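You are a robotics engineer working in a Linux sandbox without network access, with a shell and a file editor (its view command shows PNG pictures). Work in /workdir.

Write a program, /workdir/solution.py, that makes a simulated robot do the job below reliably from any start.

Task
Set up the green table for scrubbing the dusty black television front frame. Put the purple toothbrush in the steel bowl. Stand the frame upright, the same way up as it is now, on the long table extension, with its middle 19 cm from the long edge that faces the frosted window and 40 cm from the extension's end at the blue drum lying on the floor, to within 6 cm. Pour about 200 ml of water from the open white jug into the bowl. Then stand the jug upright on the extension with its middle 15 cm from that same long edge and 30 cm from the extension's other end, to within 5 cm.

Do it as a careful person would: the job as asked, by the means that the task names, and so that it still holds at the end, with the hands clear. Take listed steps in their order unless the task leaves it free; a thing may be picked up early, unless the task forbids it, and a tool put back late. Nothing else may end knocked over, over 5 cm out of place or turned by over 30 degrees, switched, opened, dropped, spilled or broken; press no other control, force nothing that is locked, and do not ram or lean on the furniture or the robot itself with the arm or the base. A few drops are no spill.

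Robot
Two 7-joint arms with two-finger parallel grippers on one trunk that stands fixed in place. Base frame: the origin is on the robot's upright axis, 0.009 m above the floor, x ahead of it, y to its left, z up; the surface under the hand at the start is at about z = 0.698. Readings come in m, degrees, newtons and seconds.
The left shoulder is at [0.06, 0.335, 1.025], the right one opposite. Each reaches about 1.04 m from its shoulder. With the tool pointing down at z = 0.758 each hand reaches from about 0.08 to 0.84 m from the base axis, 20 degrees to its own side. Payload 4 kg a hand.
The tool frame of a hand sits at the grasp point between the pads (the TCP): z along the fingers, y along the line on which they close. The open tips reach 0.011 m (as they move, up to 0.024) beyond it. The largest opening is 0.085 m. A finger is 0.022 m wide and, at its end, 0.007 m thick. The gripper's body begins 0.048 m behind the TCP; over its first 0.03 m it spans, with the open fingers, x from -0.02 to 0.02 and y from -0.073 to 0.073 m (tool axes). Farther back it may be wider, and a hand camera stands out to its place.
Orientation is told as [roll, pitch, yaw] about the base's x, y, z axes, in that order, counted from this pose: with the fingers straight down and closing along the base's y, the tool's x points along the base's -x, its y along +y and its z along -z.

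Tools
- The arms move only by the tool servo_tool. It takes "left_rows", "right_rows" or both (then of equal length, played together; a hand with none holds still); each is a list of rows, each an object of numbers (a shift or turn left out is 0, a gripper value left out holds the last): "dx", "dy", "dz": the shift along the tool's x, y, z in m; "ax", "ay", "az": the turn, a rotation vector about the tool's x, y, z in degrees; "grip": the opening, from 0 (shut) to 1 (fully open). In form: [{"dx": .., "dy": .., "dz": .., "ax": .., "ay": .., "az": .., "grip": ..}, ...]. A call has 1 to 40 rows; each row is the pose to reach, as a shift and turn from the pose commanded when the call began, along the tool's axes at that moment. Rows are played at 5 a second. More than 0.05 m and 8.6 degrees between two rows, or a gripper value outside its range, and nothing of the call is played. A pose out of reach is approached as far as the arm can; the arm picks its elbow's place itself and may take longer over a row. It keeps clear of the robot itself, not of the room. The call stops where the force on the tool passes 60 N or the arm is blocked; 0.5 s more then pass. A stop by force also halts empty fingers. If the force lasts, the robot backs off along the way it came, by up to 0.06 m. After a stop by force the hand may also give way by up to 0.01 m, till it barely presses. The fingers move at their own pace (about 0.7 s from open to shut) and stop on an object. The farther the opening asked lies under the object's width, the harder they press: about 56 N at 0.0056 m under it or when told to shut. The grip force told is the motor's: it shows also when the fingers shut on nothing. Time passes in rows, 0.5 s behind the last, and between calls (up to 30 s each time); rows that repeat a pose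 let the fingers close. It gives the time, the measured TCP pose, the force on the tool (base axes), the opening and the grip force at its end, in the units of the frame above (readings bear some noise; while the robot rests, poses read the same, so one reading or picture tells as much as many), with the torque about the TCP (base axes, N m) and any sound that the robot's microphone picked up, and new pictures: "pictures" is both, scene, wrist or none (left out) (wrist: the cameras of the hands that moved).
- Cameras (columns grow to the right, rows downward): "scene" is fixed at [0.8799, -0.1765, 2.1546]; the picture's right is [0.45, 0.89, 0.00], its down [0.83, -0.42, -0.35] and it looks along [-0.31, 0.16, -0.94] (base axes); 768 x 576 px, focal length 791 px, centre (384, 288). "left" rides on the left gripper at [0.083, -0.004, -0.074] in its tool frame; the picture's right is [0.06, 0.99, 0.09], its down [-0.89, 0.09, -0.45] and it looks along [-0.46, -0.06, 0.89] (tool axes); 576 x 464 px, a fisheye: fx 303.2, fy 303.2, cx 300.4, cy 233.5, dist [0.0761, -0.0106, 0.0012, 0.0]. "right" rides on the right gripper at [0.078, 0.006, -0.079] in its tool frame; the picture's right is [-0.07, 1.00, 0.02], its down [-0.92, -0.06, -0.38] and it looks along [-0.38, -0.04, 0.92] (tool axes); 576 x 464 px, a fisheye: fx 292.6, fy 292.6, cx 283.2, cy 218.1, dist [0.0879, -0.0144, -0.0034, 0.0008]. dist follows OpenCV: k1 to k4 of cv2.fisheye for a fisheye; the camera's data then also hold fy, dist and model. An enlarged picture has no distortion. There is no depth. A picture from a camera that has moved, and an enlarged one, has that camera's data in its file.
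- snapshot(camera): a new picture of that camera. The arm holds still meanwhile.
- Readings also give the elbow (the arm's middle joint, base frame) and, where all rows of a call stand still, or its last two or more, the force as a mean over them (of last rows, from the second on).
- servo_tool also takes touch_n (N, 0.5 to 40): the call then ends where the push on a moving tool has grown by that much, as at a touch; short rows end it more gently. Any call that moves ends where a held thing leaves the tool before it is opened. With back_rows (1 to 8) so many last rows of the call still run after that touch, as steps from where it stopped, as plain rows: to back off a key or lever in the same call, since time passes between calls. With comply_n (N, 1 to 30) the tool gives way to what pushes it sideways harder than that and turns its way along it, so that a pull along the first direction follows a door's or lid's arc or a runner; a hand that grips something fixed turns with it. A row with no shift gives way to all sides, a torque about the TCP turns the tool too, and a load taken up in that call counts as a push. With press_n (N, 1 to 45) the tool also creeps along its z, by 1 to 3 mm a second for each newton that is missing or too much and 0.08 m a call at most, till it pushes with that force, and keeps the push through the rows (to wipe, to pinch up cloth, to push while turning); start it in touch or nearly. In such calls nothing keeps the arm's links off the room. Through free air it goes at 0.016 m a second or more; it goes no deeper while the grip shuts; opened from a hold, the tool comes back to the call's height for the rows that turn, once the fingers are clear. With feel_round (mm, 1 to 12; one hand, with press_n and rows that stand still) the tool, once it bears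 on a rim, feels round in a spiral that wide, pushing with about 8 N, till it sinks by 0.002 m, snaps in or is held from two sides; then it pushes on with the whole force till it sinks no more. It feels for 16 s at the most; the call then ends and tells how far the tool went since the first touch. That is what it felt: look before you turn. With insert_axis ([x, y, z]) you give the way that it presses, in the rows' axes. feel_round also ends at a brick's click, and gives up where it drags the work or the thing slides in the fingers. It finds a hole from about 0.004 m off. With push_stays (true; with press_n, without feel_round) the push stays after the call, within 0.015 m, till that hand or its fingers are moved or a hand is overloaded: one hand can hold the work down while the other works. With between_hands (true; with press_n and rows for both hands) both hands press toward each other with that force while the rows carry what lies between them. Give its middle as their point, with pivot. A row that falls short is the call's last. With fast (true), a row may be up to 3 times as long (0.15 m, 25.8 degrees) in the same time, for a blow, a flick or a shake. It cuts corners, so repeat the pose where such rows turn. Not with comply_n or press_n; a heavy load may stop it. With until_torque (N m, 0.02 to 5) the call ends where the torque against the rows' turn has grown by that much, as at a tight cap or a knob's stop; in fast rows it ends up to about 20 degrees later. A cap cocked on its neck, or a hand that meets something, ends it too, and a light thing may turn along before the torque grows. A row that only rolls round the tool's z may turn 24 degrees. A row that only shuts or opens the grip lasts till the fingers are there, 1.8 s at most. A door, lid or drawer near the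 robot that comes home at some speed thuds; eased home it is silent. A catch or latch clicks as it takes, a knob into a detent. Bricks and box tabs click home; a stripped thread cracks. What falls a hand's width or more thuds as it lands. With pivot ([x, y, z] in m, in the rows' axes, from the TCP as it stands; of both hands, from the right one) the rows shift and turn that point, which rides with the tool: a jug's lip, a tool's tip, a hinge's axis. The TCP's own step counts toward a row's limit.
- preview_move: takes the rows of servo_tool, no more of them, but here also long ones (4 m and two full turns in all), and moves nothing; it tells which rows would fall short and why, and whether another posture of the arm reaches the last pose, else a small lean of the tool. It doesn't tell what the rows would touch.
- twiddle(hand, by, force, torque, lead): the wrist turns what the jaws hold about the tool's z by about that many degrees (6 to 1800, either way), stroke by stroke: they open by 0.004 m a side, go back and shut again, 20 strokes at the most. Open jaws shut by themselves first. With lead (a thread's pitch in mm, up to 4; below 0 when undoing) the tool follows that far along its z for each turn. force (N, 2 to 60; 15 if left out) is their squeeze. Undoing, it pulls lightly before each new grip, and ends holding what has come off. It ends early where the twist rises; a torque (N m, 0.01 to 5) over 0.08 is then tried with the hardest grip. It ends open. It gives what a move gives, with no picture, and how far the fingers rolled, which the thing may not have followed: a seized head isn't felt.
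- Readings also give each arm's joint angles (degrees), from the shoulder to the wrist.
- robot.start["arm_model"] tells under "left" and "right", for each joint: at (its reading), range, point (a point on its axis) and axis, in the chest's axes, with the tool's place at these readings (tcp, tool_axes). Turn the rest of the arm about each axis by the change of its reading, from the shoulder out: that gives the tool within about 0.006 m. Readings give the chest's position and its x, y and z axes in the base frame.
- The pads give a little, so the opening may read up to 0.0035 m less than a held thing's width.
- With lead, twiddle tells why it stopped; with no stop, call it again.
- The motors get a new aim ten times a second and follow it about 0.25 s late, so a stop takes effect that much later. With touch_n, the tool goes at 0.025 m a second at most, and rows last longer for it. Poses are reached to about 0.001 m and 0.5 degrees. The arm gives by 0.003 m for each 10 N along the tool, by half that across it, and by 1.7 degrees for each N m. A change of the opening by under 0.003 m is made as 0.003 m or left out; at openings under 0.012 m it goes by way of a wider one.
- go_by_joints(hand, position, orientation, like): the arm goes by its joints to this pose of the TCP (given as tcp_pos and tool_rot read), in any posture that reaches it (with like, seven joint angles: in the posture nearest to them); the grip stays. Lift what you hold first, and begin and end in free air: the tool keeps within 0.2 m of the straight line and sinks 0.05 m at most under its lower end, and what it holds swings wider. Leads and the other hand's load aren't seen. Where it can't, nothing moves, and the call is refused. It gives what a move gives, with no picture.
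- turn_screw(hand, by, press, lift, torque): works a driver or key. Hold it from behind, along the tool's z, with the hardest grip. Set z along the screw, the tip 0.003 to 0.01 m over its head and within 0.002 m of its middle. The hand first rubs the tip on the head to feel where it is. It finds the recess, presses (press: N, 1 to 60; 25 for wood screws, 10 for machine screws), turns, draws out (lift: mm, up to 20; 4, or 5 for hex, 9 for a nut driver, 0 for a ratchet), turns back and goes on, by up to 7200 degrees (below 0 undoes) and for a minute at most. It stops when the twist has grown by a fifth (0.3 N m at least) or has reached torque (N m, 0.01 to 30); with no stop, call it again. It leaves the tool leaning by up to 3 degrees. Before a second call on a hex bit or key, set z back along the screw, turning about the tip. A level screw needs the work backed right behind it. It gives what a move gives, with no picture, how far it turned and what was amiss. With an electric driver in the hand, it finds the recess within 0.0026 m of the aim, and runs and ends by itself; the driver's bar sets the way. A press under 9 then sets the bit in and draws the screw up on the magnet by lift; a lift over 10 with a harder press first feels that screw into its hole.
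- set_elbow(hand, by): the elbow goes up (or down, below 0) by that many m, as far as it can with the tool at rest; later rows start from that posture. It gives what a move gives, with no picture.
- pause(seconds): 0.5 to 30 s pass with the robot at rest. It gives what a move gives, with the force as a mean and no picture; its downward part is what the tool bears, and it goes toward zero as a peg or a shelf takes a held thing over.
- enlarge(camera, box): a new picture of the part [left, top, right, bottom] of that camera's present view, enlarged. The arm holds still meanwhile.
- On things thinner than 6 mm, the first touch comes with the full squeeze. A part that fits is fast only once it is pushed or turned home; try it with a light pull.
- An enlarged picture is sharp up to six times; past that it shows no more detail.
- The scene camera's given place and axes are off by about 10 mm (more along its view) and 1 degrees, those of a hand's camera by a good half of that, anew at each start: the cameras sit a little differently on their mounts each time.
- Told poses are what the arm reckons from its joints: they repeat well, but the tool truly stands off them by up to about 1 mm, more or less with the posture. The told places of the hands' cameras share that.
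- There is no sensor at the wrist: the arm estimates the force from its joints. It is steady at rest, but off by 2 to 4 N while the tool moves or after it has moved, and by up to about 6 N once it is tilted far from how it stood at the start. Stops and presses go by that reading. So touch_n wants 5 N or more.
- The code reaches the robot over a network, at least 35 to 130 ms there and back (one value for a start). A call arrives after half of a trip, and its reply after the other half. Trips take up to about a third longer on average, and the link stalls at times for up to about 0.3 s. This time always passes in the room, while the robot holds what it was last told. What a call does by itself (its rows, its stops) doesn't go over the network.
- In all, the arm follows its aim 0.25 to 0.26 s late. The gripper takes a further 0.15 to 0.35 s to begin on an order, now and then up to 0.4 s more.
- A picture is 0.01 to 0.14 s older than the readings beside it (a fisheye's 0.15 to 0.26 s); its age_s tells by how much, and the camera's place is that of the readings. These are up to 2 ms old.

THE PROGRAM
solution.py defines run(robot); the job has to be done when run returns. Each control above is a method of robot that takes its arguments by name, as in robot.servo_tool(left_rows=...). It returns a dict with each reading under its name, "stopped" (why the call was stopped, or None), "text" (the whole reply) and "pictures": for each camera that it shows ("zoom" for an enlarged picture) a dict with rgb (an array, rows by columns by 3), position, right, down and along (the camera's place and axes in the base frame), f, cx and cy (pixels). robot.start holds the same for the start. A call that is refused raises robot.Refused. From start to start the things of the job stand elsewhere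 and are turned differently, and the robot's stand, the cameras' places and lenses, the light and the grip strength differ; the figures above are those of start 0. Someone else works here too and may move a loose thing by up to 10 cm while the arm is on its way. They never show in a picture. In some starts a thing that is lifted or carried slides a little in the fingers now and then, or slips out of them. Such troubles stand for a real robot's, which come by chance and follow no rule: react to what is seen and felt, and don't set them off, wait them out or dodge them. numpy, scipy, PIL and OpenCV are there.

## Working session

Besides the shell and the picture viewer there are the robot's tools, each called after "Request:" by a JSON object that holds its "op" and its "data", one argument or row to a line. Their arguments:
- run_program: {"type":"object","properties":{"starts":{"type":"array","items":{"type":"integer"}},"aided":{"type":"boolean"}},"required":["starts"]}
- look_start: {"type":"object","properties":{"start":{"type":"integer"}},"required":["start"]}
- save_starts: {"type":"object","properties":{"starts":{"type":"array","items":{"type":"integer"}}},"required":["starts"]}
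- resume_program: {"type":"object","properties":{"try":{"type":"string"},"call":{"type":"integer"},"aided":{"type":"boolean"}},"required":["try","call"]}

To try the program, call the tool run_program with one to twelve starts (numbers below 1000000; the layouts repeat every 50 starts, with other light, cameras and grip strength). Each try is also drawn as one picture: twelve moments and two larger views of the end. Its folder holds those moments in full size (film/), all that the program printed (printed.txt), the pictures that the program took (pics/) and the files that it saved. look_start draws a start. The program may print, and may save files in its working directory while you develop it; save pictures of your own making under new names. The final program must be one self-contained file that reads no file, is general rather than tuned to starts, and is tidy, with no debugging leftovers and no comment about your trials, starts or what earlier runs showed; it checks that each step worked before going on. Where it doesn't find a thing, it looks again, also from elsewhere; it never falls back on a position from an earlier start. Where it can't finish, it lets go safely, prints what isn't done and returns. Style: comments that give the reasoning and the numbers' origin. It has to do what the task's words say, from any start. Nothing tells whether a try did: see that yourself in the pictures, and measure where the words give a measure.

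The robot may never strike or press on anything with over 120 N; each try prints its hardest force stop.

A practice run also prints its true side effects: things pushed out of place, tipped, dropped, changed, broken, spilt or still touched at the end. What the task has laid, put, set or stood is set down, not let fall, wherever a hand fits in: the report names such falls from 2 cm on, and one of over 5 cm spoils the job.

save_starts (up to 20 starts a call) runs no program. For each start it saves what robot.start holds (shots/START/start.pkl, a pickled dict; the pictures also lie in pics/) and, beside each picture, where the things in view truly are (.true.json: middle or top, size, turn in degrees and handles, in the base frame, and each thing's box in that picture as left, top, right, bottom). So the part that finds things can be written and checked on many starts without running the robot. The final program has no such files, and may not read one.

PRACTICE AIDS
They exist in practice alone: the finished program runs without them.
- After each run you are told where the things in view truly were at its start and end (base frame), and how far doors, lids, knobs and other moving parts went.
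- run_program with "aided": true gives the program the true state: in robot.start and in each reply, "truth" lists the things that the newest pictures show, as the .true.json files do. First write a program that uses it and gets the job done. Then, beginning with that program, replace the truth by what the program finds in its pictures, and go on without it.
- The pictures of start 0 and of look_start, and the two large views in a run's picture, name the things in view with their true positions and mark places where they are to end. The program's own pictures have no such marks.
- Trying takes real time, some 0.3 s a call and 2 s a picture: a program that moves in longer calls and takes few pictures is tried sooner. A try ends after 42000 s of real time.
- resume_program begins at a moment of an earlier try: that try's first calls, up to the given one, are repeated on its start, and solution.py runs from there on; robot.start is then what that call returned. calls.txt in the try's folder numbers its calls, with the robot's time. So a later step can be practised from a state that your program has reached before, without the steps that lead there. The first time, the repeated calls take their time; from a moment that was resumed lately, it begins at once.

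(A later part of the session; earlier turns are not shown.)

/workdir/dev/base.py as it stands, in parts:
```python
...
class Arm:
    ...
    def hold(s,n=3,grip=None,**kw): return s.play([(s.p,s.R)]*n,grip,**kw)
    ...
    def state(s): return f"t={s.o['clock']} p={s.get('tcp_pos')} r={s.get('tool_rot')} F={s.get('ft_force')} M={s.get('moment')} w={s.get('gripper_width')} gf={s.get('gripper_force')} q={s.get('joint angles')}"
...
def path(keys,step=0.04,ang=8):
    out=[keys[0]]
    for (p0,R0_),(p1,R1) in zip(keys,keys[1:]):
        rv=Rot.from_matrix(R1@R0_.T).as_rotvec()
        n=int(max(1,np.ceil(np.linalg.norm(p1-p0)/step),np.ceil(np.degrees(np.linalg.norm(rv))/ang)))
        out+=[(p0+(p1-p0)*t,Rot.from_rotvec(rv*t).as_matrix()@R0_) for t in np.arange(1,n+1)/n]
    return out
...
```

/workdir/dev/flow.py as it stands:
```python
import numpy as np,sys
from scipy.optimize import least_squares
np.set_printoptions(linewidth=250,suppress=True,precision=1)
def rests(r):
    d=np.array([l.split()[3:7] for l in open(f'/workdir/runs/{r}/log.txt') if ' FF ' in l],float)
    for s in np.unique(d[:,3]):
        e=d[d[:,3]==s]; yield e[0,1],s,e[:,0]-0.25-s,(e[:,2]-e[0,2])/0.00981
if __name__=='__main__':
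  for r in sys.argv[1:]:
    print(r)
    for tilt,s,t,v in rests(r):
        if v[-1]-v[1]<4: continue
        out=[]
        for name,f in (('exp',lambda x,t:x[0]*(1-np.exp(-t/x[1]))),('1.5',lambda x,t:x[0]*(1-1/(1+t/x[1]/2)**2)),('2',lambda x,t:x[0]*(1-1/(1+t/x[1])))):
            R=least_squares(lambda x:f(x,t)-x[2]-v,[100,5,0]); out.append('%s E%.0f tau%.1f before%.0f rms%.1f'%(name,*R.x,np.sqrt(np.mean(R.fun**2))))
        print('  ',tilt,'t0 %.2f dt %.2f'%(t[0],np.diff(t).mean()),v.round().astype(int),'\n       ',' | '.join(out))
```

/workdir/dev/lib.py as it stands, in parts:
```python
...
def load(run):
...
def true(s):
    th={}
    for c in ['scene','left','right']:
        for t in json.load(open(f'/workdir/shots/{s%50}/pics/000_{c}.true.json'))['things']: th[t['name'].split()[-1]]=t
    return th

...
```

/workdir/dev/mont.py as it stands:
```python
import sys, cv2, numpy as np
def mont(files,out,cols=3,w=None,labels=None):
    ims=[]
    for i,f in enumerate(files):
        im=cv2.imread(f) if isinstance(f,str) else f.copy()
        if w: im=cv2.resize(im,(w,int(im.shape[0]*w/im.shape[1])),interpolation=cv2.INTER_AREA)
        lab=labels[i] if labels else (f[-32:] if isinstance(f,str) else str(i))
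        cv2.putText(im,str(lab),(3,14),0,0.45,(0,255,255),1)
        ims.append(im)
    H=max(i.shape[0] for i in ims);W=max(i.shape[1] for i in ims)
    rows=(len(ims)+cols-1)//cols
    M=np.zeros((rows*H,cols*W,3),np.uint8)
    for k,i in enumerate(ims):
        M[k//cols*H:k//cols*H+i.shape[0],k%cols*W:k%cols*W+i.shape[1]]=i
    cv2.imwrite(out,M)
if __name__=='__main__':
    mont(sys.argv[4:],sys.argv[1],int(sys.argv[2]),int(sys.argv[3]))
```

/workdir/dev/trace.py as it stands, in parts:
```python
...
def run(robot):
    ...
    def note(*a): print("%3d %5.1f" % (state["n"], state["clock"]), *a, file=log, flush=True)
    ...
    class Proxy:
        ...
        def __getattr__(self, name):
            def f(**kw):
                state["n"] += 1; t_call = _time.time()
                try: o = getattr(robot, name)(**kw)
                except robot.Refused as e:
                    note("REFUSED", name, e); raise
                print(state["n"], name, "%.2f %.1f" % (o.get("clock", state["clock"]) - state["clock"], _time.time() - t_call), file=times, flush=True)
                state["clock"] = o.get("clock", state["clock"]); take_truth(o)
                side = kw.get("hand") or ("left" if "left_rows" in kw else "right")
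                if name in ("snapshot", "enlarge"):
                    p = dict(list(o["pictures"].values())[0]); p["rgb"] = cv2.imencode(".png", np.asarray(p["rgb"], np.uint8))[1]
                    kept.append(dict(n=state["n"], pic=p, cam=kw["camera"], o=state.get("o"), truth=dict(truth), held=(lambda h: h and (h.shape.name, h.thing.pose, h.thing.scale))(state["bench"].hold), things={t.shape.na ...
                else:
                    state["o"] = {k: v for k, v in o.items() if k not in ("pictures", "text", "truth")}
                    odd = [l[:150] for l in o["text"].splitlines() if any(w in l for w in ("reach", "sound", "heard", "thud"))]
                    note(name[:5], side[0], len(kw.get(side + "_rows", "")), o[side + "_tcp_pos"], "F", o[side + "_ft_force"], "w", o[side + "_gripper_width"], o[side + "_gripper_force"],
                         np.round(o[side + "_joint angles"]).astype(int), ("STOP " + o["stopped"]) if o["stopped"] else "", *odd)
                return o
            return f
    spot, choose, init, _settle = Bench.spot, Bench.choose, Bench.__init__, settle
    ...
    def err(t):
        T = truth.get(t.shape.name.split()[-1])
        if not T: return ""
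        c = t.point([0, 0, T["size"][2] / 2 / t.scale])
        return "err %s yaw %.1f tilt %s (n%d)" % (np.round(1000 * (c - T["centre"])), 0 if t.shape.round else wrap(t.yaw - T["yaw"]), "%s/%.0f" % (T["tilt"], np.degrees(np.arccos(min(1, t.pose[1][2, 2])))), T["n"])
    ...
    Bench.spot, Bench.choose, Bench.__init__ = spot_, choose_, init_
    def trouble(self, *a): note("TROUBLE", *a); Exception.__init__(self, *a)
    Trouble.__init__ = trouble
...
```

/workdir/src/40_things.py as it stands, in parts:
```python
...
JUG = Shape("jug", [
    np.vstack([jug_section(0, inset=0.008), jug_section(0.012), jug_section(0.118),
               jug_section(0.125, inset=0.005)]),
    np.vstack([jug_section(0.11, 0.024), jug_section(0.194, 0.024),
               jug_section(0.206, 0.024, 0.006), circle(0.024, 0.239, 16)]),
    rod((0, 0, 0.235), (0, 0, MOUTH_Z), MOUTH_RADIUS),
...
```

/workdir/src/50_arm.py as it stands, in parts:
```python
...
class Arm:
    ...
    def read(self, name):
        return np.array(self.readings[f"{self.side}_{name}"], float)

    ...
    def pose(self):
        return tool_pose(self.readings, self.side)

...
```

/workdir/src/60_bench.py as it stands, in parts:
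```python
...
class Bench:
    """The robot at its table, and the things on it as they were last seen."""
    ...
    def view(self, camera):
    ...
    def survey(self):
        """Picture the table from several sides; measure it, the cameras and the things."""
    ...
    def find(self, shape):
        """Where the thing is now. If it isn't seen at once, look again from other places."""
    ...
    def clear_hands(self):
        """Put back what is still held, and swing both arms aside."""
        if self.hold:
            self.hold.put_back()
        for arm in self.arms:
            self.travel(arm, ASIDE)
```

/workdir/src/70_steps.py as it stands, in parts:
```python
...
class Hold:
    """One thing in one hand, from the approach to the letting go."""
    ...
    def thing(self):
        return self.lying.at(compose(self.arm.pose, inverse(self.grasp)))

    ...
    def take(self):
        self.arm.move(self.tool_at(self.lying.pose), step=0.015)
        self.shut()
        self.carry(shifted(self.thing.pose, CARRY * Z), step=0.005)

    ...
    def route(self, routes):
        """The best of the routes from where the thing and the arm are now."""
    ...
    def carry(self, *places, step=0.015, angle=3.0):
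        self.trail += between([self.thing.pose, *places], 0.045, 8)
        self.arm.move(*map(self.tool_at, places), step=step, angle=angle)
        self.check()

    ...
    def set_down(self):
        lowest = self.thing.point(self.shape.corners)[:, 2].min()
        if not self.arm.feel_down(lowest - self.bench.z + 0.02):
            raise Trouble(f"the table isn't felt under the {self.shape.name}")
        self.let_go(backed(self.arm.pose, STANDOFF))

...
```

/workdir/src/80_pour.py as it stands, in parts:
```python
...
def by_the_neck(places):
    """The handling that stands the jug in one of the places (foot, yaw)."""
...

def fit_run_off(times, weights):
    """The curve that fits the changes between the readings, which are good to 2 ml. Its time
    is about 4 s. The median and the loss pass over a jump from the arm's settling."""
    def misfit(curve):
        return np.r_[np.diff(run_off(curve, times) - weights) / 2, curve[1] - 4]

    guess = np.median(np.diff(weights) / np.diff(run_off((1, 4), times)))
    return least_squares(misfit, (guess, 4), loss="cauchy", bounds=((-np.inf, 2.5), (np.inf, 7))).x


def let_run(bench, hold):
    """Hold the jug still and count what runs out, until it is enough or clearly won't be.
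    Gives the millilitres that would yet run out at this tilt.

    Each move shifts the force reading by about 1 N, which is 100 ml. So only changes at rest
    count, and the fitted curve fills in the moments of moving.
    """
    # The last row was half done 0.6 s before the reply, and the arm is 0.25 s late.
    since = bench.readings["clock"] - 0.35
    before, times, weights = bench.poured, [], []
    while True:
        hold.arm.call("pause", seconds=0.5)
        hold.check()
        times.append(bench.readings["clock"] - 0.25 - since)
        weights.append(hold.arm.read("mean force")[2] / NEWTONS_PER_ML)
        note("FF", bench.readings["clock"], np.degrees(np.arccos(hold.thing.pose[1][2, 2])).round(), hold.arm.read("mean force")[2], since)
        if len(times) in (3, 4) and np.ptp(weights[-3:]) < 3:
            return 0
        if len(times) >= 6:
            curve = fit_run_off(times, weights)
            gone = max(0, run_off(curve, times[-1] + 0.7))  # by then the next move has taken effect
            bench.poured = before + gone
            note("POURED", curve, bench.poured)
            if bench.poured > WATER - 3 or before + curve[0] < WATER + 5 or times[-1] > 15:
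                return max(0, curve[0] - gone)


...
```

```bash
cd /workdir && cat > dev/meter.py <<'EOF'
import sys; sys.path.insert(0,'dev')
from flow import *
import glob
def run_off(c,t): return c[0]*(1-np.exp(-np.asarray(t)/c[1]))
def old(times,weights):
    def misfit(curve): return np.r_[np.diff(run_off(curve, times) - weights) / 2, curve[1] - 4]
    guess = np.median(np.diff(weights) / np.diff(run_off((1, 4), times)))
    return least_squares(misfit, (guess, 4), loss="cauchy", bounds=((-np.inf, 2.5), (np.inf, 7))).x
def new(times,weights,pen=(0,2,6)):
    fits=[]
    for skip in range(3):
        def misfit(curve):
            off=(run_off(curve,times)-weights)[skip:]
            return np.r_[(off-off.mean())/1.5,curve[1]-4]
        f=least_squares(misfit,(50,4),bounds=((-np.inf,2.5),(np.inf,7))); fits.append((f.cost+pen[skip],tuple(f.x)))
    return min(fits)[1]
if 'sim' in sys.argv:
  rg=np.random.default_rng(0); t=1.2+1.05*np.arange(6)
  for E in (0,25,80,140):
    R=[]
    for i in range(300):
        c=(E,rg.uniform(3.3,5.5)); v=run_off(c,t)+rg.normal(0,1.4,6)
        if rg.random()<.33: v[1:]+=rg.normal(0,25)
        if rg.random()<.05: v[2:]+=rg.normal(0,30)
        R.append([max(0,run_off(f(t,v),t[-1]+.7))-run_off(c,t[-1]+.7) for f in (old,new,lambda t,v:new(t,v,(99,0,4)))])
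    print(E,'mean',np.mean(R,0),'rms',np.sqrt(np.mean(np.square(R),0)),'max',np.abs(R).max(0))
else:
 for r in sorted(glob.glob('runs/01[5-7]_*')):
    r=r[5:]; print(r)
    if r=='016_start24': continue
    for tilt,s,t,v in rests(r):
        if len(t)>=6: print('   ',tilt,np.diff(v).round().astype(int),[int(run_off(f(t,v),t[-1]+.7)) for f in (old,new)],'tau %.1f'%new(t,v)[1])
EOF
python3 dev/meter.py sim; python3 dev/meter.py
```

```text
0 mean [3.2 1.5 1.7] rms [6.1 2.8 3.1] max [37.4 15.8 17. ]
25 mean [1.2 1.1 1. ] rms [7.9 4.2 4.8] max [71.8 19.8 22.2]
80 mean [0.5 1.1 1.8] rms [8.4 5.4 6.2] max [40.9 36.1 36.1]
140 mean [1.8 1.2 2.4] rms [10.6  6.4  7.9] max [56.7 29.5 31.2]
015_start0
    96.0 [-2  1 -2  4 -1] [-7, 0] tau 4.0
    100.0 [ 0  1 -2  3  1] [2, 3] tau 4.1
    104.0 [ 0  2  1  0 -1] [3, 4] tau 4.0
    111.0 [47 33 21 15 13 10  9  7  6] [221, 206] tau 4.3
    112.0 [3 5 5 3 4] [32, 38] tau 4.1
    113.0 [7 9 4 1 2] [35, 40] tau 3.0
015_start1
    96.0 [39  0 -1  1  3] [1, 4] tau 4.1
    100.0 [-15  -1   1   1  -1] [-2, 1] tau 4.0
    104.0 [-2 -3  2  2  1] [-7, 0] tau 4.0
    110.0 [22 16 13 12  9] [107, 107] tau 4.8
    112.0 [19 16  9 12  9  7] [103, 102] tau 5.2
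015_start15
    96.0 [-1  2 -1 -2  0] [-4, -2] tau 4.0
    100.0 [ 1  1  0  2 -1] [4, 5] tau 4.0
    104.0 [ 2 -2  2  1  0] [8, 4] tau 4.0
    110.0 [42 31 21 13 13 10  8] [204, 198] tau 3.6
    111.0 [5 7 2 2 3] [24, 29] tau 3.9
    112.0 [10  7  6  5  4] [50, 49] tau 4.1
015_start7
    95.0 [-25   0   0   0   0] [0, 0] tau 4.0
    100.0 [-11   0   0   0   0] [-1, 0] tau 4.0
    104.0 [4 2 2 1 0] [15, 14] tau 3.8
    110.0 [61 43 30 20 17] [277, 276] tau 3.2
016_start11
    102.0 [27  4 -4  2  1] [22, 3] tau 4.0
    105.0 [4 3 2 5 2] [20, 24] tau 4.5
    107.0 [20 13 11  9  9] [94, 92] tau 4.5
    108.0 [8 9 6 4 5] [48, 49] tau 4.5
    108.0 [6 3 5 2 4] [28, 29] tau 4.4
016_start19
    98.0 [-5 -2 -2  0  4] [-16, -3] tau 3.9
    108.0 [10  8  6  5  4] [49, 49] tau 4.3
    110.0 [20 13  9 13  8] [89, 92] tau 5.2
    111.0 [32 55 13 10  8] [140, 106] tau 4.2
016_start24
016_start26
    98.0 [40  3 -1 -1  0] [-1, 0] tau 4.0
    101.0 [11 -1  3  1  0] [10, 8] tau 4.0
    106.0 [7 8 4 2 3] [37, 38] tau 3.6
    108.0 [20 16 12  6  8] [95, 95] tau 3.7
    109.0 [15  9  8  5  6] [66, 63] tau 4.0
017_start10
    104.0 [16 12  9  9  8] [77, 79] tau 5.0
    106.0 [15 14 12 12  8] [84, 90] tau 5.7
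    107.0 [7 5 7 3 2] [34, 37] tau 4.3
017_start11
    101.0 [-4  3  0 -4  2] [0, -3] tau 4.0
    104.0 [11  3 -2  0 -5] [12, -7] tau 4.2
    106.0 [12  7 11  4  9] [55, 62] tau 5.1
    108.0 [19 16 13  9  8] [98, 99] tau 4.5
    109.0 [8 6 4 6 0] [36, 37] tau 4.0
017_start19
    99.0 [-9 -2 -1 -1  3] [-12, -4] tau 3.9
    101.0 [-1 -2 -1  0 -1] [-7, -7] tau 4.0
    106.0 [ 2 -3  0  1  0] [4, -1] tau 4.0
    108.0 [12  9 12  8  6] [64, 70] tau 5.3
    110.0 [25 18 14 10 10 11  5] [127, 127] tau 5.1
017_start24
    96.0 [-10   3  -1  -1  -1] [-10, 0] tau 4.0
    103.0 [56  4  4  4  2] [32, 33] tau 4.1
    106.0 [22 18 15 11 10] [116, 116] tau 4.8
    107.0 [8 8 9 7 6] [50, 65] tau 4.7
```

```bash
cd /workdir && python3 - <<'EOF'
import re
p='src/80_pour.py'; s=open(p).read()
a=s.index('def fit_run_off'); b=s.index('def let_run')
s=s[:a]+'''def fit_run_off(times, weights):
    """The curve that fits the readings, which are good to 1.5 ml; its time is 4 s give or take 1.

    The first reading often, and the second seldom, is from before the arm has settled: they
    are left out where that gains more than its price.
    """
    def misfit(curve, first):
        off = (run_off(curve, times) - weights)[first:]
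        return np.r_[(off - off.mean()) / 1.5, curve[1] - 4]

    fits = [least_squares(misfit, (50, 4), args=(first,), bounds=((-np.inf, 2.5), (np.inf, 7)))
            for first in range(3)]
    return fits[np.argmin([fit.cost + price for fit, price in zip(fits, (0, 2, 6))])].x


'''+s[b:]
s=re.sub(r' *note\(.*\n','',s)
open(p,'w').write(s)
p='src/70_steps.py'; s=open(p).read(); s=re.sub(r' *note\(.*\n','',s); open(p,'w').write(s)
p='dev/trace.py'; s=open(p).read()
s=s.replace('''    def trouble(self''','''    _refine, _let_run, _resight = refine, let_run, Hold.resight
    def refine_(*a, **k):
        t, m = _refine(*a, **k); state["match"] = m; return t, m
    def resight_(self):
        was = err(self.thing); r = _resight(self); note("RESIGHT %.2f" % state["match"], "was", was, "now", err(self.thing)); return r
    def let_run_(bench, hold):
        state["since"] = bench.readings["clock"] - 0.35
        try: r = _let_run(bench, hold)
        finally: state["since"] = None
        note("POURED %.0f to come %.0f" % (bench.poured, r)); return r
    globals().update(refine=refine_, let_run=let_run_); Hold.resight = resight_
    def trouble(self''')
s=s.replace('''                return o
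            return f''','''                    if name == "pause" and state.get("since"):
                        note("FF", o["clock"], np.degrees(np.arccos(state["bench"].hold.thing.pose[1][2, 2])).round(), o["right_mean force"][2], state["since"])
                return o
            return f''')
open(p,'w').write(s)
EOF
grep -n note src/*.py; nproc; export OMP_NUM_THREADS=1 OPENBLAS_NUM_THREADS=1; seq 50 79 | xargs -P 8 -n 1 timeout 500 python3 dev/fake.py 2>&1 | cut -c1-260
```

```text
2
57  -93 bo[ 4 -6] | br r c1.0/1.0 m20 g41 | fr l c0.5/0.5 m21 g112 | ne r c0.1/0.1 m19 g161 | ha r c0.2/0.2 m19 g119 yaws [-155. -180.] min 19 n77 19s
56  -90 bo[ 5 -1] | br r c0.8/0.8 m18 g42 | fr l c0.5/0.5 m20 g41 | ne r c0.1/0.1 m21 g165 | ha r c0.2/0.2 m20 g122 yaws [-155. -180.] min 21 n74 23s
55  160 to[-6  0] | br r c0.4/0.6 m16 g40 | fr l c0.3/0.3 m20 g48 | ne r c0.2/0.2 m21 g159 | ha r c0.3/0.4 m17 g122 yaws [-155. -190.] min 19 n73 25s
52  -92 to[-8 -1] | br r c0.4/0.7 m19 g27 | fr l c0.3/0.4 m17 g63 | ne r c0.1/0.1 m21 g159 | ha r c0.2/0.2 m24 g122 yaws [-155. -180.] min 17 n75 25s
50  -47 te[ 1 10] | br r c0.4/0.4 m22 g53 | fr l c0.6/0.6 m18 g70 | ne r c0.2/0.2 m22 g144 | ha r c0.1/0.4 m15 g119 yaws [-155. -170.] min 15 n74 26s
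51    5 bo[0 7] | br r c1.1/1.4 m19 g26 | fr l c0.8/0.8 m18 g80 | ne r c1.0/1.0 m19 g157 | ha r c0.5/0.5 m23 g122 yaws [-140. -170.] min 19 n73 31s
54 -108 ju[7 4] | br r c0.4/0.4 m23 g41 | fr l c0.5/0.5 m20 g34 | ne r c0.9/0.9 m21 g73 | ha r c0.2/0.5 m15 g125 yaws [-155. -180.] min 16 n73 34s
53  -63 te[-4  8] | br r c1.0/8.8 m5 g18 | fr l c0.2/0.3 m18 g93 | ne r c0.2/0.2 m25 g128 | ha r c0.3/0.3 m22 g64 yaws [-155. -190.] min 11 n74 44s
58  -22 ju[0 9] | br r c1.0/1.0 m25 g35 | fr l c0.3/0.3 m19 g67 | ne r c0.3/0.3 m19 g109 | ha r c0.2/0.2 m19 g122 yaws [-155. -180.] min 19 n73 23s
62   -2 bo[ 2 -9] | br r c0.4/0.6 m16 g42 | fr l c0.5/0.5 m21 g66 | ne r c0.4/0.4 m19 g149 | ha r c0.2/0.2 m23 g120 yaws [-155. -180.] min 16 n74 24s
60  -74 ju[5 2] | br r c0.4/0.4 m25 g41 | fr l c0.6/0.7 m16 g56 | ne r c1.1/1.1 m19 g152 | ha r c0.5/0.7 m16 g90 yaws [-140. -160.] min 16 n77 25s
59   87 te[7 6] | br r c0.4/0.7 m15 g63 | fr l c0.5/0.5 m21 g85 | ne r c0.5/0.5 m19 g173 | ha r c0.2/0.2 m24 g122 yaws [-155. -180.] min 18 n74 33s
64  172 ju[5 7] | br r c0.4/0.4 m28 g39 | fr l c1.1/1.3 m17 g31 | ne r c1.0/1.0 m19 g149 | ha r c0.2/0.2 m19 g68 yaws [-155. -180.] min 18 n73 26s
66 -174 to[-8  1] | br r c0.4/0.6 m16 g46 | fr l c0.2/0.2 m18 g67 | ne r c0.1/0.1 m20 g103 | ha r c0.2/0.2 m20 g119 yaws [-155. -180.] min 18 n72 22s
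65   -5 ju[3 4] | br r c0.1/0.3 m16 g34 | fr l c0.8/0.8 m18 g44 | ne r c0.9/0.9 m21 g173 | ha r c0.1/0.4 m14 g58 yaws [-155. -160.] min 14 n74 27s
68  179 bo[-4 -8] | br r c1.0/1.0 m26 g42 | fr l c0.5/0.5 m22 g103 | ne r c0.1/0.1 m24 g122 | ha r c0.2/0.2 m18 g86 yaws [-155. -180.] min 21 n78 21s
63 -173 bo[3 9] | br r c0.8/3.2 m10 g16 | fr l c0.8/0.8 m19 g67 | ne r c0.1/0.1 m22 g180 | ha r c0.2/0.2 m20 g125 yaws [-155. -180.] min 10 n72 45s
67  -49 te[-3  7] | br r c0.4/0.4 m26 g58 | fr l c0.6/0.6 m20 g45 | ne r c0.2/0.2 m19 g134 | ha r c0.1/0.5 m13 g117 yaws [-155. -170.] min 16 n77 27s
61   78 bo[-4 -8] | br r c1.0/1.0 m19 g40 | fr l c0.6/0.6 m18 g90 | ne r c3.9/3.9 m19 g155 | ha r c6.0/6.1 m17 g72 yaws [-65. -15.] min 17 n77 55s
69  -88 bo[ 5 -6] | br r c1.0/1.0 m24 g41 | fr l c0.5/0.5 m22 g73 | ne r c0.1/0.1 m18 g126 | ha r c0.2/0.2 m19 g122 yaws [-155. -180.] min 19 n77 21s
70  176 ju[ -1 -10] | br r c0.8/0.8 m17 g42 | fr l c0.3/0.3 m20 g58 | ne r c0.1/0.1 m19 g172 | ha r c0.2/0.4 m16 g125 yaws [-155. -180.] min 16 n72 25s
76   96 ju[-4 -9] | br r c0.8/0.9 m17 g41 | fr l c0.5/0.5 m20 g78 | ne r c0.4/0.4 m18 g164 | ha r c0.2/0.2 m20 g119 yaws [-155. -180.] min 18 n74 24s
72  -93 to[-1 -5] | br r c0.4/0.4 m24 g38 | fr l c0.4/0.4 m21 g51 | ne r c0.4/0.4 m21 g143 | ha r c0.2/1.3 m10 g122 yaws [-155. -180.] min 10 n75 35s
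74  -82 ju[-3 -7] | br r c1.0/1.0 m30 g43 | fr l c0.5/0.5 m18 g89 | ne r c0.1/0.1 m18 g183 | ha r c0.1/1.9 m8 g125 yaws [-155. -170.] min 8 n72 31s
73  -93 te[-1  6] | br r c0.4/0.4 m27 g64 | fr l c0.5/0.5 m24 g52 | ne r c1.6/1.6 m22 g151 | ha r c1.0/1.4 m14 g119 yaws [-155. -180.] min 14 n77 38s
71    3 to[ 1 -8] | br r c1.0/9.8 m23 g4 | fr l c0.5/0.5 m24 g108 | ne r c0.7/0.7 m23 g109 | ha r c0.3/0.3 m19 g109 yaws [-155. -180.] min 18 n74 45s
75  178 ju[-3 -5] | br r c1.8/2.2 m18 g25 | fr l c0.6/0.6 m19 g106 | ne r c0.1/0.1 m21 g191 | ha r c0.3/0.6 m15 g122 yaws [-155. -190.] min 14 n76 35s
77  -61 bo[0 8] !! put_brush_in_bowl there is no clear way to take the toothbrush | fr l c0.8/0.8 m21 g80 | ne r c0.2/0.2 m19 g192 | ha r c0.2/0.2 m23 g122 yaws [-155. -180.] min 19 n57 37s
79  -35 bo[ 5 -2] | br r c0.8/0.9 m17 g41 | fr l c0.5/0.5 m18 g56 | ne r c0.3/0.3 m19 g147 | ha r c0.2/0.2 m24 g122 yaws [-155. -180.] min 17 n74 12s
78   78 te[-6  7] | br r c0.4/0.4 m25 g59 | fr l c0.3/0.5 m16 g39 | ne r c1.3/2.6 m9 g61 | ha r c0.6/0.9 m14 g122 yaws [-155. -170.] min 11 n72 33s
```

```bash
cd /workdir && python3 - <<'EOF'
exec(open('dev/lib.py').read())
for s in range(30):
    T=true(s); e=T['extension']
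    print(s,*['%s %s %4.0f'%(n[:2],np.round(T[n]['centre'][:2],2),T[n]['yaw']) for n in ('jug','bowl','frame','toothbrush')],np.round(e['top'],2),e['yaw'])
EOF
grep -h "TROUBLE\|STOP" runs/01[4-7]*/log.txt | grep -v "touch" | cut -c1-220 | head -40
```

```text
0 ju [ 0.34 -0.21]  -47 bo [ 0.6  -0.14]    8 fr [0.73 0.26]  -69 to [0.74 0.04]   26 [ 0.44 -0.04  0.7 ] -88.0
1 ju [ 0.4  -0.16]    5 bo [ 0.62 -0.14]  -87 fr [0.74 0.31]  -69 to [0.76 0.08]   27 [ 0.44 -0.01  0.72] -87.0
2 ju [ 0.34 -0.18]  -92 bo [ 0.62 -0.24]  -94 fr [0.78 0.19]  -75 to [ 0.78 -0.04]   20 [ 0.46 -0.09  0.72] -94.0
3 ju [ 0.42 -0.22]  -63 bo [ 0.72 -0.14]   87 fr [0.79 0.28]  -66 to [0.82 0.06]   29 [ 0.51 -0.04  0.72] -84.0
4 ju [ 0.35 -0.33] -108 bo [ 0.6  -0.29] -106 fr [0.76 0.12]  -77 to [ 0.74 -0.1 ]   18 [ 0.42 -0.14  0.72] -96.0
5 ju [ 0.33 -0.2 ]  160 bo [ 0.65 -0.3 ]  177 fr [0.78 0.14]  -77 to [ 0.77 -0.08]   18 [ 0.44 -0.12  0.71] -96.0
6 ju [ 0.34 -0.26]  -90 bo [ 0.6 -0.2] -161 fr [0.73 0.22]  -72 to [ 0.74 -0.  ]   24 [ 0.42 -0.08  0.72] -90.0
7 ju [ 0.4  -0.16]  -93 bo [ 0.66 -0.1 ]    8 fr [0.79 0.32]  -69 to [0.8  0.09]   26 [0.49 0.01 0.71] -88.0
8 ju [ 0.38 -0.22]  -22 bo [ 0.69 -0.19]  172 fr [0.77 0.25]  -68 to [0.79 0.03]   28 [ 0.48 -0.06  0.73] -86.0
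9 ju [ 0.42 -0.24]   87 bo [ 0.63 -0.21]  -96 fr [0.81 0.21]  -77 to [ 0.8  -0.01]   18 [ 0.48 -0.05  0.72] -96.0
10 ju [ 0.31 -0.24]  -74 bo [ 0.54 -0.14] -176 fr [0.72 0.29]  -70 to [0.73 0.07]   26 [ 0.42 -0.02  0.72] -88.0
11 ju [ 0.37 -0.13]   78 bo [ 0.62 -0.06]  -85 fr [0.73 0.35]  -66 to [0.76 0.13]   29 [0.46 0.03 0.71] -85.0
12 ju [ 0.38 -0.18]   -2 bo [ 0.6  -0.15]   89 fr [0.76 0.28]  -69 to [0.78 0.05]   27 [ 0.46 -0.04  0.74] -87.0
13 ju [ 0.38 -0.22] -173 bo [ 0.6  -0.26]  -96 fr [0.79 0.16]  -77 to [ 0.78 -0.06]   18 [ 0.45 -0.1   0.73] -96.0
14 ju [ 0.36 -0.21]  172 bo [ 0.57 -0.27]  -96 fr [0.75 0.14]  -77 to [ 0.73 -0.08]   18 [ 0.42 -0.12  0.71] -96.0
15 ju [ 0.29 -0.14]   -5 bo [ 0.52 -0.21]  -94 fr [0.76 0.18]  -77 to [ 0.75 -0.05]   18 [ 0.43 -0.09  0.72] -96.0
16 ju [ 0.42 -0.19] -174 bo [ 0.65 -0.24]  -93 fr [0.81 0.19]  -74 to [ 0.81 -0.04]   21 [ 0.49 -0.09  0.7 ] -93.0
17 ju [ 0.32 -0.26]  -49 bo [ 0.56 -0.17]  169 fr [0.72 0.24]  -71 to [0.73 0.02]   24 [ 0.42 -0.05  0.71] -89.0
18 ju [ 0.46 -0.12]  179 bo [ 0.71 -0.14]    3 fr [0.78 0.3 ]  -67 to [0.81 0.08]   29 [ 0.5  -0.02  0.71] -85.0
19 ju [ 0.4  -0.14]  -88 bo [ 0.63 -0.12]   22 fr [0.74 0.31]  -65 to [0.78 0.09]   30 [ 0.47 -0.02  0.72] -84.0
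20 ju [ 0.36 -0.18]  176 bo [ 0.66 -0.24]  -82 fr [0.79 0.19]  -73 to [ 0.79 -0.04]   22 [ 0.47 -0.11  0.72] -92.0
21 ju [ 0.45 -0.13]    3 bo [ 0.68 -0.16]  -88 fr [0.8  0.29]  -69 to [0.82 0.06]   26 [ 0.5  -0.02  0.74] -88.0
22 ju [ 0.33 -0.32]  -93 bo [ 0.58 -0.26]  -17 fr [0.78 0.16]  -75 to [ 0.78 -0.06]   20 [ 0.46 -0.12  0.73] -94.0
23 ju [ 0.37 -0.29]  -93 bo [ 0.58 -0.25]  100 fr [0.78 0.16]  -74 to [ 0.77 -0.06]   21 [ 0.46 -0.12  0.71] -93.0
24 ju [ 0.42 -0.25]  -82 bo [ 0.63 -0.13] -177 fr [0.76 0.31]  -67 to [0.78 0.08]   28 [ 0.47 -0.02  0.73] -85.0
25 ju [ 0.46 -0.15]  178 bo [ 0.73 -0.09]  -86 fr [0.76 0.37]  -65 to [0.8  0.15]   30 [0.49 0.04 0.71] -84.0
26 ju [ 0.42 -0.13]   96 bo [ 0.65 -0.14]  -81 fr [0.74 0.28]  -71 to [0.76 0.06]   25 [ 0.45 -0.02  0.7 ] -89.0
27 ju [ 0.42 -0.15]  -61 bo [ 0.69 -0.19]  177 fr [0.8  0.25]  -74 to [0.8  0.03]   21 [ 0.48 -0.03  0.71] -93.0
28 ju [ 0.32 -0.2 ]   78 bo [ 0.57 -0.2 ]    1 fr [0.74 0.24]  -70 to [0.76 0.02]   26 [ 0.44 -0.07  0.72] -88.0
29 ju [ 0.3  -0.19]  -35 bo [ 0.6  -0.17]    4 fr [0.75 0.24]  -75 to [0.74 0.02]   20 [ 0.42 -0.04  0.72] -93.0
 49  99.6 servo r 19 [0.7288, 0.0337, 0.7238] F [-2.9, -0.2, 0.0] w 0.0324 0.3 [32 68  8 54 -9 38  2] STOP stopped in row 12 (right hand): the force on the tool changed by as much as was asked; the commanded pose now lie
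 83 151.1 servo l 26 [0.4991, 0.2108, 1.0043] F [1.5, 1.7, 0.8] w 0.0335 55.7 [ 58  47   1 123  85  90 100] STOP stopped in row 21 (left hand): the force on the tool changed by as much as was asked; the commanded pose no
 94 163.4 TROUBLE there is no clear way for the arm
 94 163.4 TROUBLE there is no clear way for the arm
 43  92.7 servo r 19 [0.7399, 0.074, 0.741] F [-0.4, 0.6, -0.6] w 0.0316 0.0 [34 71  9 43 -8 47 -2] STOP stopped in row 14 (right hand): the force on the tool changed by as much as was asked; the commanded pose now lies 
 76 146.5 servo l 26 [0.494, 0.2712, 1.0272] F [-2.0, 0.8, -8.9] w 0.034 57.7 [ 57  42   6 128  85  87 101] STOP stopped in row 23 (left hand): the force on the tool changed by as much as was asked; the commanded pose no
 88 159.0 TROUBLE there is no clear way for the arm
103 192.7 servo r 26 [0.3767, -0.2242, 0.9397] F [1.1, 0.2, -6.7] w 0.0243 57.7 [ -34   29  -74  114   32   62 -138] STOP stopped in row 3 (right hand): the force on the tool changed by as much as was asked; the commande
219 343.6 servo r 26 [0.4195, -0.416, 0.9129] F [2.4, -0.2, -0.5] w 0.024 57.0 [-80  80 -68  88   2  80 110] STOP stopped in row 4 (right hand): the force on the tool changed by as much as was asked; the commanded pose n
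 43  92.8 servo r 19 [0.8036, 0.0502, 0.75] F [-1.1, -1.3, 2.3] w 0.032 0.2 [28 72  4 45 -8 34  8] STOP stopped in row 13 (right hand): the force on the tool changed by as much as was asked; the commanded pose now lies o
 77 149.2 servo l 26 [0.5632, 0.2031, 1.036] F [1.7, 1.1, -5.5] w 0.0346 67.6 [ 53  41   5 126 104  84 102] STOP stopped in row 22 (left hand): the force on the tool changed by as much as was asked; the commanded pose no
163 271.4 servo r 25 [0.4921, -0.4541, 0.9005] F [-2.3, -1.1, -4.4] w 0.0237 69.5 [-78  77 -59  84 -11  72 116] STOP stopped in row 18 (right hand): the force on the tool changed by as much as was asked; the commanded po
 44  93.8 servo r 19 [0.7284, -0.11, 0.7491] F [-0.3, 0.6, -0.3] w 0.032 0.1 [21 58  6 72 -9 30  6] STOP stopped in row 12 (right hand): the force on the tool changed by as much as was asked; the commanded pose now lies 
 78 151.7 servo l 26 [0.5111, 0.121, 1.041] F [-0.4, -1.5, -4.7] w 0.0348 70.6 [ 65  40   3 126  97  86 104] STOP stopped in row 20 (left hand): the force on the tool changed by as much as was asked; the commanded pose n
160 269.1 servo r 26 [0.303, -0.553, 0.9024] F [3.5, 0.5, -3.0] w 0.0245 72.4 [-114   80  -66   96    2   77  112] STOP stopped in row 20 (right hand): the force on the tool changed by as much as was asked; the commanded
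 46 101.2 servo r 19 [0.7488, -0.086, 0.7376] F [-1.2, -2.5, 1.1] w 0.0316 0.1 [   7   67  -30   64 -136  -39  -28] STOP stopped in row 14 (right hand): the force on the tool changed by as much as was asked; the commande
 67 118.5 servo r 11 [0.5519, -0.3601, 0.8029] F [-0.7, -0.4, 0.8] w 0.0108 83.2 [ -20   54  -37   81 -146  -69   -6] STOP stopped in row 11 (right hand): the force on the tool changed by as much as was asked; the comman
 93 169.9 servo l 25 [0.54, 0.1265, 1.0351] F [-1.4, 2.0, -2.7] w 0.0351 82.7 [ 62  41   4 124 101  83 104] STOP stopped in row 15 (left hand): the force on the tool changed by as much as was asked; the commanded pose no
104 182.6 TROUBLE there is no clear way for the arm
123 227.9 servo r 25 [0.3625, -0.2688, 0.9342] F [-1.2, -1.0, -6.7] w 0.0243 82.8 [ -38   66 -113  119 -122  -97    7] STOP stopped in row 3 (right hand): the force on the tool changed by as much as was asked; the comman
145 270.6 TROUBLE the right arm fell short
 49 102.8 servo r 19 [0.7263, -0.0123, 0.7485] F [1.9, -1.2, 2.2] w 0.032 0.0 [ 29  63   8  62 -10  36   4] STOP stopped in row 11 (right hand): the force on the tool changed by as much as was asked; the commanded pose n
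 88 167.9 servo l 25 [0.4965, 0.1851, 1.0323] F [3.6, 1.9, -5.1] w 0.0345 63.0 [ 62  42   2 122  85  90 106] STOP stopped in row 21 (left hand): the force on the tool changed by as much as was asked; the commanded pose n
169 286.5 servo r 26 [0.3665, -0.4858, 0.8943] F [1.6, 0.7, -2.9] w 0.0241 62.4 [-91  71 -50  94 -12  78 128] STOP stopped in row 22 (right hand): the force on the tool changed by as much as was asked; the commanded pose
 43  95.0 servo r 19 [0.7834, 0.0835, 0.7367] F [-1.1, -0.5, 1.4] w 0.0315 0.5 [33 72  8 45 -8 33 -1] STOP stopped in row 13 (right hand): the force on the tool changed by as much as was asked; the commanded pose now lie
 77 150.4 servo l 25 [0.5508, 0.2761, 1.0179] F [1.9, -5.5, -3.7] w 0.0335 51.1 [ 53  45  11 122  91  82 103] STOP stopped in row 22 (left hand): the force on the tool changed by as much as was asked; the commanded pose 
177 291.7 servo r 27 [0.468, -0.3901, 0.887] F [0.4, 1.1, -4.6] w 0.0235 50.4 [-66  71 -47  85 -17  79 127] STOP stopped in row 20 (right hand): the force on the tool changed by as much as was asked; the commanded pose n
 43  90.3 servo r 19 [0.7733, 0.0207, 0.7537] F [-0.9, -0.8, -0.3] w 0.032 0.0 [25 65 -2 60  1 24  2] STOP stopped in row 14 (right hand): the force on the tool changed by as much as was asked; the commanded pose now lie
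 77 144.6 servo l 27 [0.5332, 0.1984, 1.0385] F [2.0, 0.8, -6.8] w 0.034 64.2 [ 56  41   3 126  96  87 103] STOP stopped in row 22 (left hand): the force on the tool changed by as much as was asked; the commanded pose no
 89 157.2 TROUBLE there is no clear way for the arm
103 185.9 servo r 26 [0.4183, -0.2889, 0.9489] F [0.7, 0.3, -6.7] w 0.0244 63.7 [ -20   17  -34  109   11   57 -103] STOP stopped in row 3 (right hand): the force on the tool changed by as much as was asked; the commande
123 225.1 TROUBLE the jug isn't in the fingers
 41  98.3 servo r 19 [0.7285, 0.034, 0.7239] F [-2.6, 1.2, -0.8] w 0.0324 0.2 [32 68  7 54 -9 38  2] STOP stopped in row 11 (right hand): the force on the tool changed by as much as was asked; the commanded pose now lies
 71 151.8 servo l 28 [0.4921, 0.2304, 1.004] F [2.8, 1.0, -1.7] w 0.0335 55.4 [ 59  47   3 122  81  89 102] STOP stopped in row 20 (left hand): the force on the tool changed by as much as was asked; the commanded pose no
 94 200.4 servo r 28 [0.3686, -0.2126, 0.9598] F [-2.3, 1.3, -11.8] w 0.04 55.6 [138 -21 103 116  24  61 -45] STOP stopped in row 19 (right hand): the force on the tool changed by as much as was asked; the commanded pose
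174 309.5 servo r 28 [0.3533, -0.4112, 0.8719] F [1.0, 2.8, -3.2] w 0.0236 55.7 [-86  86 -52  94  -8  82 128] STOP stopped in row 19 (right hand): the force on the tool changed by as much as was asked; the commanded pose
 39  94.8 servo r 19 [0.7389, 0.0741, 0.7413] F [-0.2, -0.8, 0.8] w 0.0316 0.1 [34 71  8 43 -8 46 -2] STOP stopped in row 13 (right hand): the force on the tool changed by as much as was asked; the commanded pose now lie
 69 147.5 servo l 28 [0.4942, 0.2723, 1.0273] F [-1.4, -0.4, -6.2] w 0.0343 58.1 [ 57  42   6 128  85  86 100] STOP stopped in row 21 (left hand): the force on the tool changed by as much as was asked; the commanded pose
 92 198.1 servo r 28 [0.3728, -0.1574, 0.9806] F [0.7, -1.6, -8.9] w 0.0421 55.4 [-18  21 -60 105  20  66 -10] STOP stopped in row 19 (right hand): the force on the tool changed by as much as was asked; the commanded pos
159 291.1 servo r 29 [0.3542, -0.3829, 0.8937] F [2.7, -0.6, -5.2] w 0.024 57.6 [-92  95 -76 102  12  74 103] STOP stopped in row 19 (right hand): the force on the tool changed by as much as was asked; the commanded pose
```

View /workdir/start0/pics/000_scene.png

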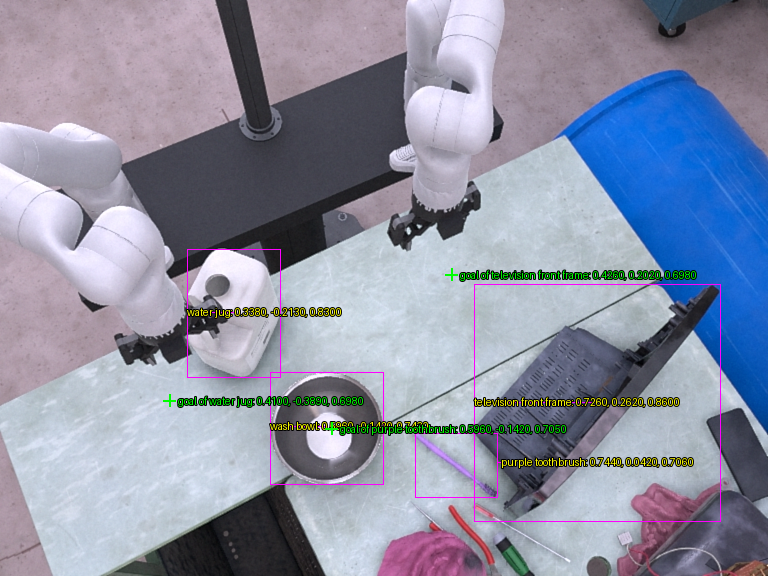

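```bash
cd /workdir && python3 - <<'EOF'
import pickle,glob,numpy as np
for f in sorted(glob.glob('runs/01[1-7]_*/trace.pkl')):
    T=pickle.load(open(f,'rb')); last={}; out=[]
    for v in T['views']:
        for k in ('jug','bowl','frame','toothbrush'):
            t=v['truth'].get(k)
            if not t: continue
            c=np.array(t['centre'])
            if k in last and 0.012<np.linalg.norm(c-last[k][0]) and abs(c[2]-last[k][0][2])<0.004: out.append('%s@%d%s y%.0f'%(k[:2],v['n'],np.round(100*(c-last[k][0])[:2]).astype(int),t['yaw']-last[k][1]))
            last[k]=(c,t['yaw'])
    print(f[5:-10],*out)
EOF
grep -B8 -A6 "isn't in the fingers\|left the tool" runs/017_start19/log.txt | cut -c1-250 | head -60
```

```text
011_start2 fr@79[-31  -4] y-3
012_start2
013_start2
014_start0 bo@39[6 0] y0 fr@82[-30  -7] y-3
014_start1 fr@75[-31  -7] y11 ju@102[-4 -2] y-90 ju@218[ -2 -21] y0
014_start3 fr@76[-30  -9] y-18 ju@102[12  9] y-26 ju@162[ -3 -26] y-16
014_start4 fr@77[-32  -2] y-5 ju@104[6 7] y8 ju@106[ 3 -1] y0 ju@153[-3  1] y0 ju@159[ -7 -24] y-21
014_start5 bo@51[-5 -4] y-12 bo@56[-2 -1] y-4 to@56[-5 -4] y0 to@61[-2 -1] y0 ju@146[ 3 -8] y-14
014_start6 fr@87[-31  -5] y-4 ju@114[7 9] y-9 ju@116[ 3 -1] y-1 bo@162[ 2 -1] y4 to@162[ 2 -1] y-4 ju@168[ -3 -25] y-5
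014_start7 fr@76[-29  -8] y11 ju@102[ 8 10] y-5 to@104[ 2 -1] y-6
014_start8 ju@102[2 0] y-61
015_start0 fr@78[-30  -7] y11 ju@104[3 0] y-88 ju@115[ 2 -2] y-20
015_start1 fr@77[-30  -7] y11 ju@99[-3  0] y-140
015_start15 fr@77[-31  -3] y12 ju@100[5 0] y-131 ju@111[ -3 -16] y-19
015_start7 fr@80[-29  -8] y11 ju@103[3 0] y-42 ju@114[ 3 -2] y-20
016_start11 ju@52[2 0] y-212 ju@63[  0 -22] y-22
016_start19 ju@63[ -1 -27] y-19
016_start24
016_start26 ju@62[  1 -29] y-20
017_start10 ju@49[ 2 -3] y-27 ju@75[ 2 -5] y-38
017_start11 ju@55[2 0] y-212 ju@80[ 5 -8] y-7
017_start19 ju@66[1 0] y-49
017_start24 ju@77[1 1] y-22
 36  84.4 SPOT jug True m0.45 [ 0.3983 -0.1435] -88.4 s1.007 err [ 0. -1.  1.] yaw -0.4 tilt 0/0 (n36) 0.7s
 36  84.4 SPOT bowl True m0.68 [ 0.6257 -0.1254] 0.0 s0.997 err [-2. -0.  1.] yaw 0.0 tilt 0/0 (n36) 0.1s
 36  84.4 SPOT television frame True m0.45 [0.7427 0.3095] -65.3 s0.997 err [-0. -1.  0.] yaw -0.3 tilt 0/0 (n36) 1.0s
 37  87.8 servo r 3 [0.3987, -0.1425, 1.0664] F [0.2, -1.7, -1.1] w 0.0853 0.0 [ -6  16 -45  89  11  80  50] 
 38  89.6 servo r 6 [0.398, -0.1427, 0.9761] F [1.0, -0.4, 0.2] w 0.0853 0.1 [ -3  20 -43 102  15  64  45] 
 39  91.8 servo r 3 [0.3981, -0.1423, 0.9808] F [0.3, 1.1, 6.4] w 0.0418 72.9 [ -4  20 -43 100  14  66  46] 
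 40  93.7 servo r 6 [0.398, -0.1424, 1.0015] F [-0.8, -0.8, -12.7] w 0.0418 72.8 [ -4  18 -43  99  13  68  47] 
 40  93.7 WAY 0.31 right [ -4.  18. -43.  99.  13.  68.  47.]
 41  95.7 servo r 14 [0.4024, -0.1442, 1.0077] F [-0.7, -0.9, -0.9] w 0.0 58.8 [ -3  18 -40  97  12  70  37] STOP stopped in row 5 (right hand): the held thing left the tool; the commanded pose is now the measured one
 41  95.7 TROUBLE the right arm stopped: stopped in row 5 (right hand): the held thing left the tool; the commanded pose is now the measured one
 42  97.5 servo r 6 [0.4025, -0.1448, 1.0976] F [0.3, -0.2, -2.1] w 0.0 58.5 [ -3  14 -41  84   9  85  40] 
 43 100.4 go_by r 0 [0.394, -0.6088, 1.2197] F [1.4, 1.6, -1.3] w 0.0 59.0 [-41  15  -2  57   0 103   0] 
 46 100.4 SPOT jug True m0.55 [ 0.3916 -0.1421] -87.0 s1.004 err [-0. -0.  1.] yaw -0.0 tilt 0/0 (n46) 0.8s
 46 100.4 WAY inf
 46 100.4 WAY 0.15 right [-65.  88. -62.  96.  -4.  78. 118.]
 46 100.4 WAY 0.30 right [ -7.  15. -46.  90.  11.  79.  49.]
```

```bash
cd /workdir && cat > dev/x_neck.py <<'EOF'


def run(robot):
    bench = Bench(robot); bench.survey(); out = []
    foot = bench.things[JUG].foot
    for i in range(6):
        try:
            jug = bench.find(JUG)
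            hold = Hold(bench, by_the_neck([(foot, jug.yaw + (90, -90)[i % 2])]))
            hold.take(); bench.view("scene"); a = err(hold.thing)
            hold.carry(*hold.route(hold.handling.routes), angle=5); bench.view("scene")
            note("NECK", a, "|", err(hold.thing))
            hold.set_down(); out.append("ok")
        except Trouble as t:
            out.append("X"); bench.clear_hands()
    bench.clear_hands(); print(*out)
EOF
./b dev/x_neck.py
```

```text
1658 solution.py
```

Request:
{"op": "run_program", "data": {
  "starts": [10,19,24,3],
  "aided": true
}}

```text
start 10: the program ran to its end; ended at 308 s after 159 calls; force stops 0; side effects: none; picture: runs/018_start10/film.png
truly, at the start (base frame, m): purple toothbrush middle [0.731, 0.068, 0.732], turned 26.0 degrees; wash bowl middle [0.544, -0.142, 0.769], turned -176.0 degrees; television front frame middle [0.715, 0.292, 0.889], turned -70.0 degrees; table extension top [0.416, -0.015, 0.724], turned -88.0 degrees; water jug middle [0.307, -0.243, 0.858], turned -74.0 degrees
truly, at the end (base frame, m): purple toothbrush middle [0.731, 0.068, 0.732], turned 26.0 degrees; wash bowl middle [0.544, -0.142, 0.769], turned -176.0 degrees; television front frame middle [0.715, 0.292, 0.889], turned -70.0 degrees; table extension top [0.416, -0.015, 0.724], turned -88.0 degrees; water jug middle [0.308, -0.24, 0.858], turned 5.0 degrees
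ok ok ok X ok ok

start 19: the program ran to its end; ended at 286 s after 154 calls; force stops 0; side effects: none; picture: runs/018_start19/film.png
truly, at the start (base frame, m): purple toothbrush middle [0.776, 0.088, 0.724], turned 30.0 degrees; wash bowl middle [0.628, -0.125, 0.761], turned 22.0 degrees; television front frame middle [0.743, 0.31, 0.881], turned -65.0 degrees; table extension top [0.469, -0.02, 0.716], turned -84.0 degrees; water jug middle [0.398, -0.142, 0.85], turned -88.0 degrees
truly, at the end (base frame, m): purple toothbrush middle [0.776, 0.088, 0.724], turned 30.0 degrees; wash bowl middle [0.628, -0.125, 0.761], turned 22.0 degrees; television front frame middle [0.743, 0.31, 0.881], turned -65.0 degrees; table extension top [0.469, -0.02, 0.716], turned -84.0 degrees; water jug middle [0.399, -0.138, 0.85], turned -77.0 degrees
ok ok ok ok ok ok

start 24: the program ran to its end; ended at 296 s after 157 calls; force stops 0; side effects: none; picture: runs/018_start24/film.png
truly, at the start (base frame, m): purple toothbrush middle [0.783, 0.082, 0.741], turned 28.0 degrees; wash bowl middle [0.628, -0.129, 0.779], turned -177.0 degrees; television front frame middle [0.755, 0.309, 0.901], turned -67.0 degrees; table extension top [0.467, -0.019, 0.733], turned -85.0 degrees; water jug middle [0.417, -0.248, 0.87], turned -82.0 degrees
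truly, at the end (base frame, m): purple toothbrush middle [0.783, 0.082, 0.741], turned 28.0 degrees; wash bowl middle [0.628, -0.129, 0.779], turned -177.0 degrees; television front frame middle [0.755, 0.309, 0.901], turned -67.0 degrees; table extension top [0.467, -0.019, 0.733], turned -85.0 degrees; water jug middle [0.418, -0.242, 0.87], turned -80.0 degrees
ok ok ok ok ok ok

start 3: the program ran to its end; ended at 257 s after 145 calls; force stops 0; side effects: none; picture: runs/018_start3/film.png
truly, at the start (base frame, m): purple toothbrush middle [0.822, 0.061, 0.732], turned 29.0 degrees; wash bowl middle [0.72, -0.136, 0.769], turned 87.0 degrees; television front frame middle [0.791, 0.283, 0.889], turned -66.0 degrees; table extension top [0.514, -0.044, 0.724], turned -84.0 degrees; water jug middle [0.417, -0.221, 0.858], turned -63.0 degrees
truly, at the end (base frame, m): purple toothbrush middle [0.822, 0.061, 0.732], turned 29.0 degrees; wash bowl middle [0.72, -0.136, 0.769], turned 87.0 degrees; television front frame middle [0.791, 0.283, 0.889], turned -66.0 degrees; table extension top [0.514, -0.044, 0.724], turned -84.0 degrees; water jug middle [0.422, -0.227, 0.858], turned -59.0 degrees
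ok ok ok ok ok ok
```

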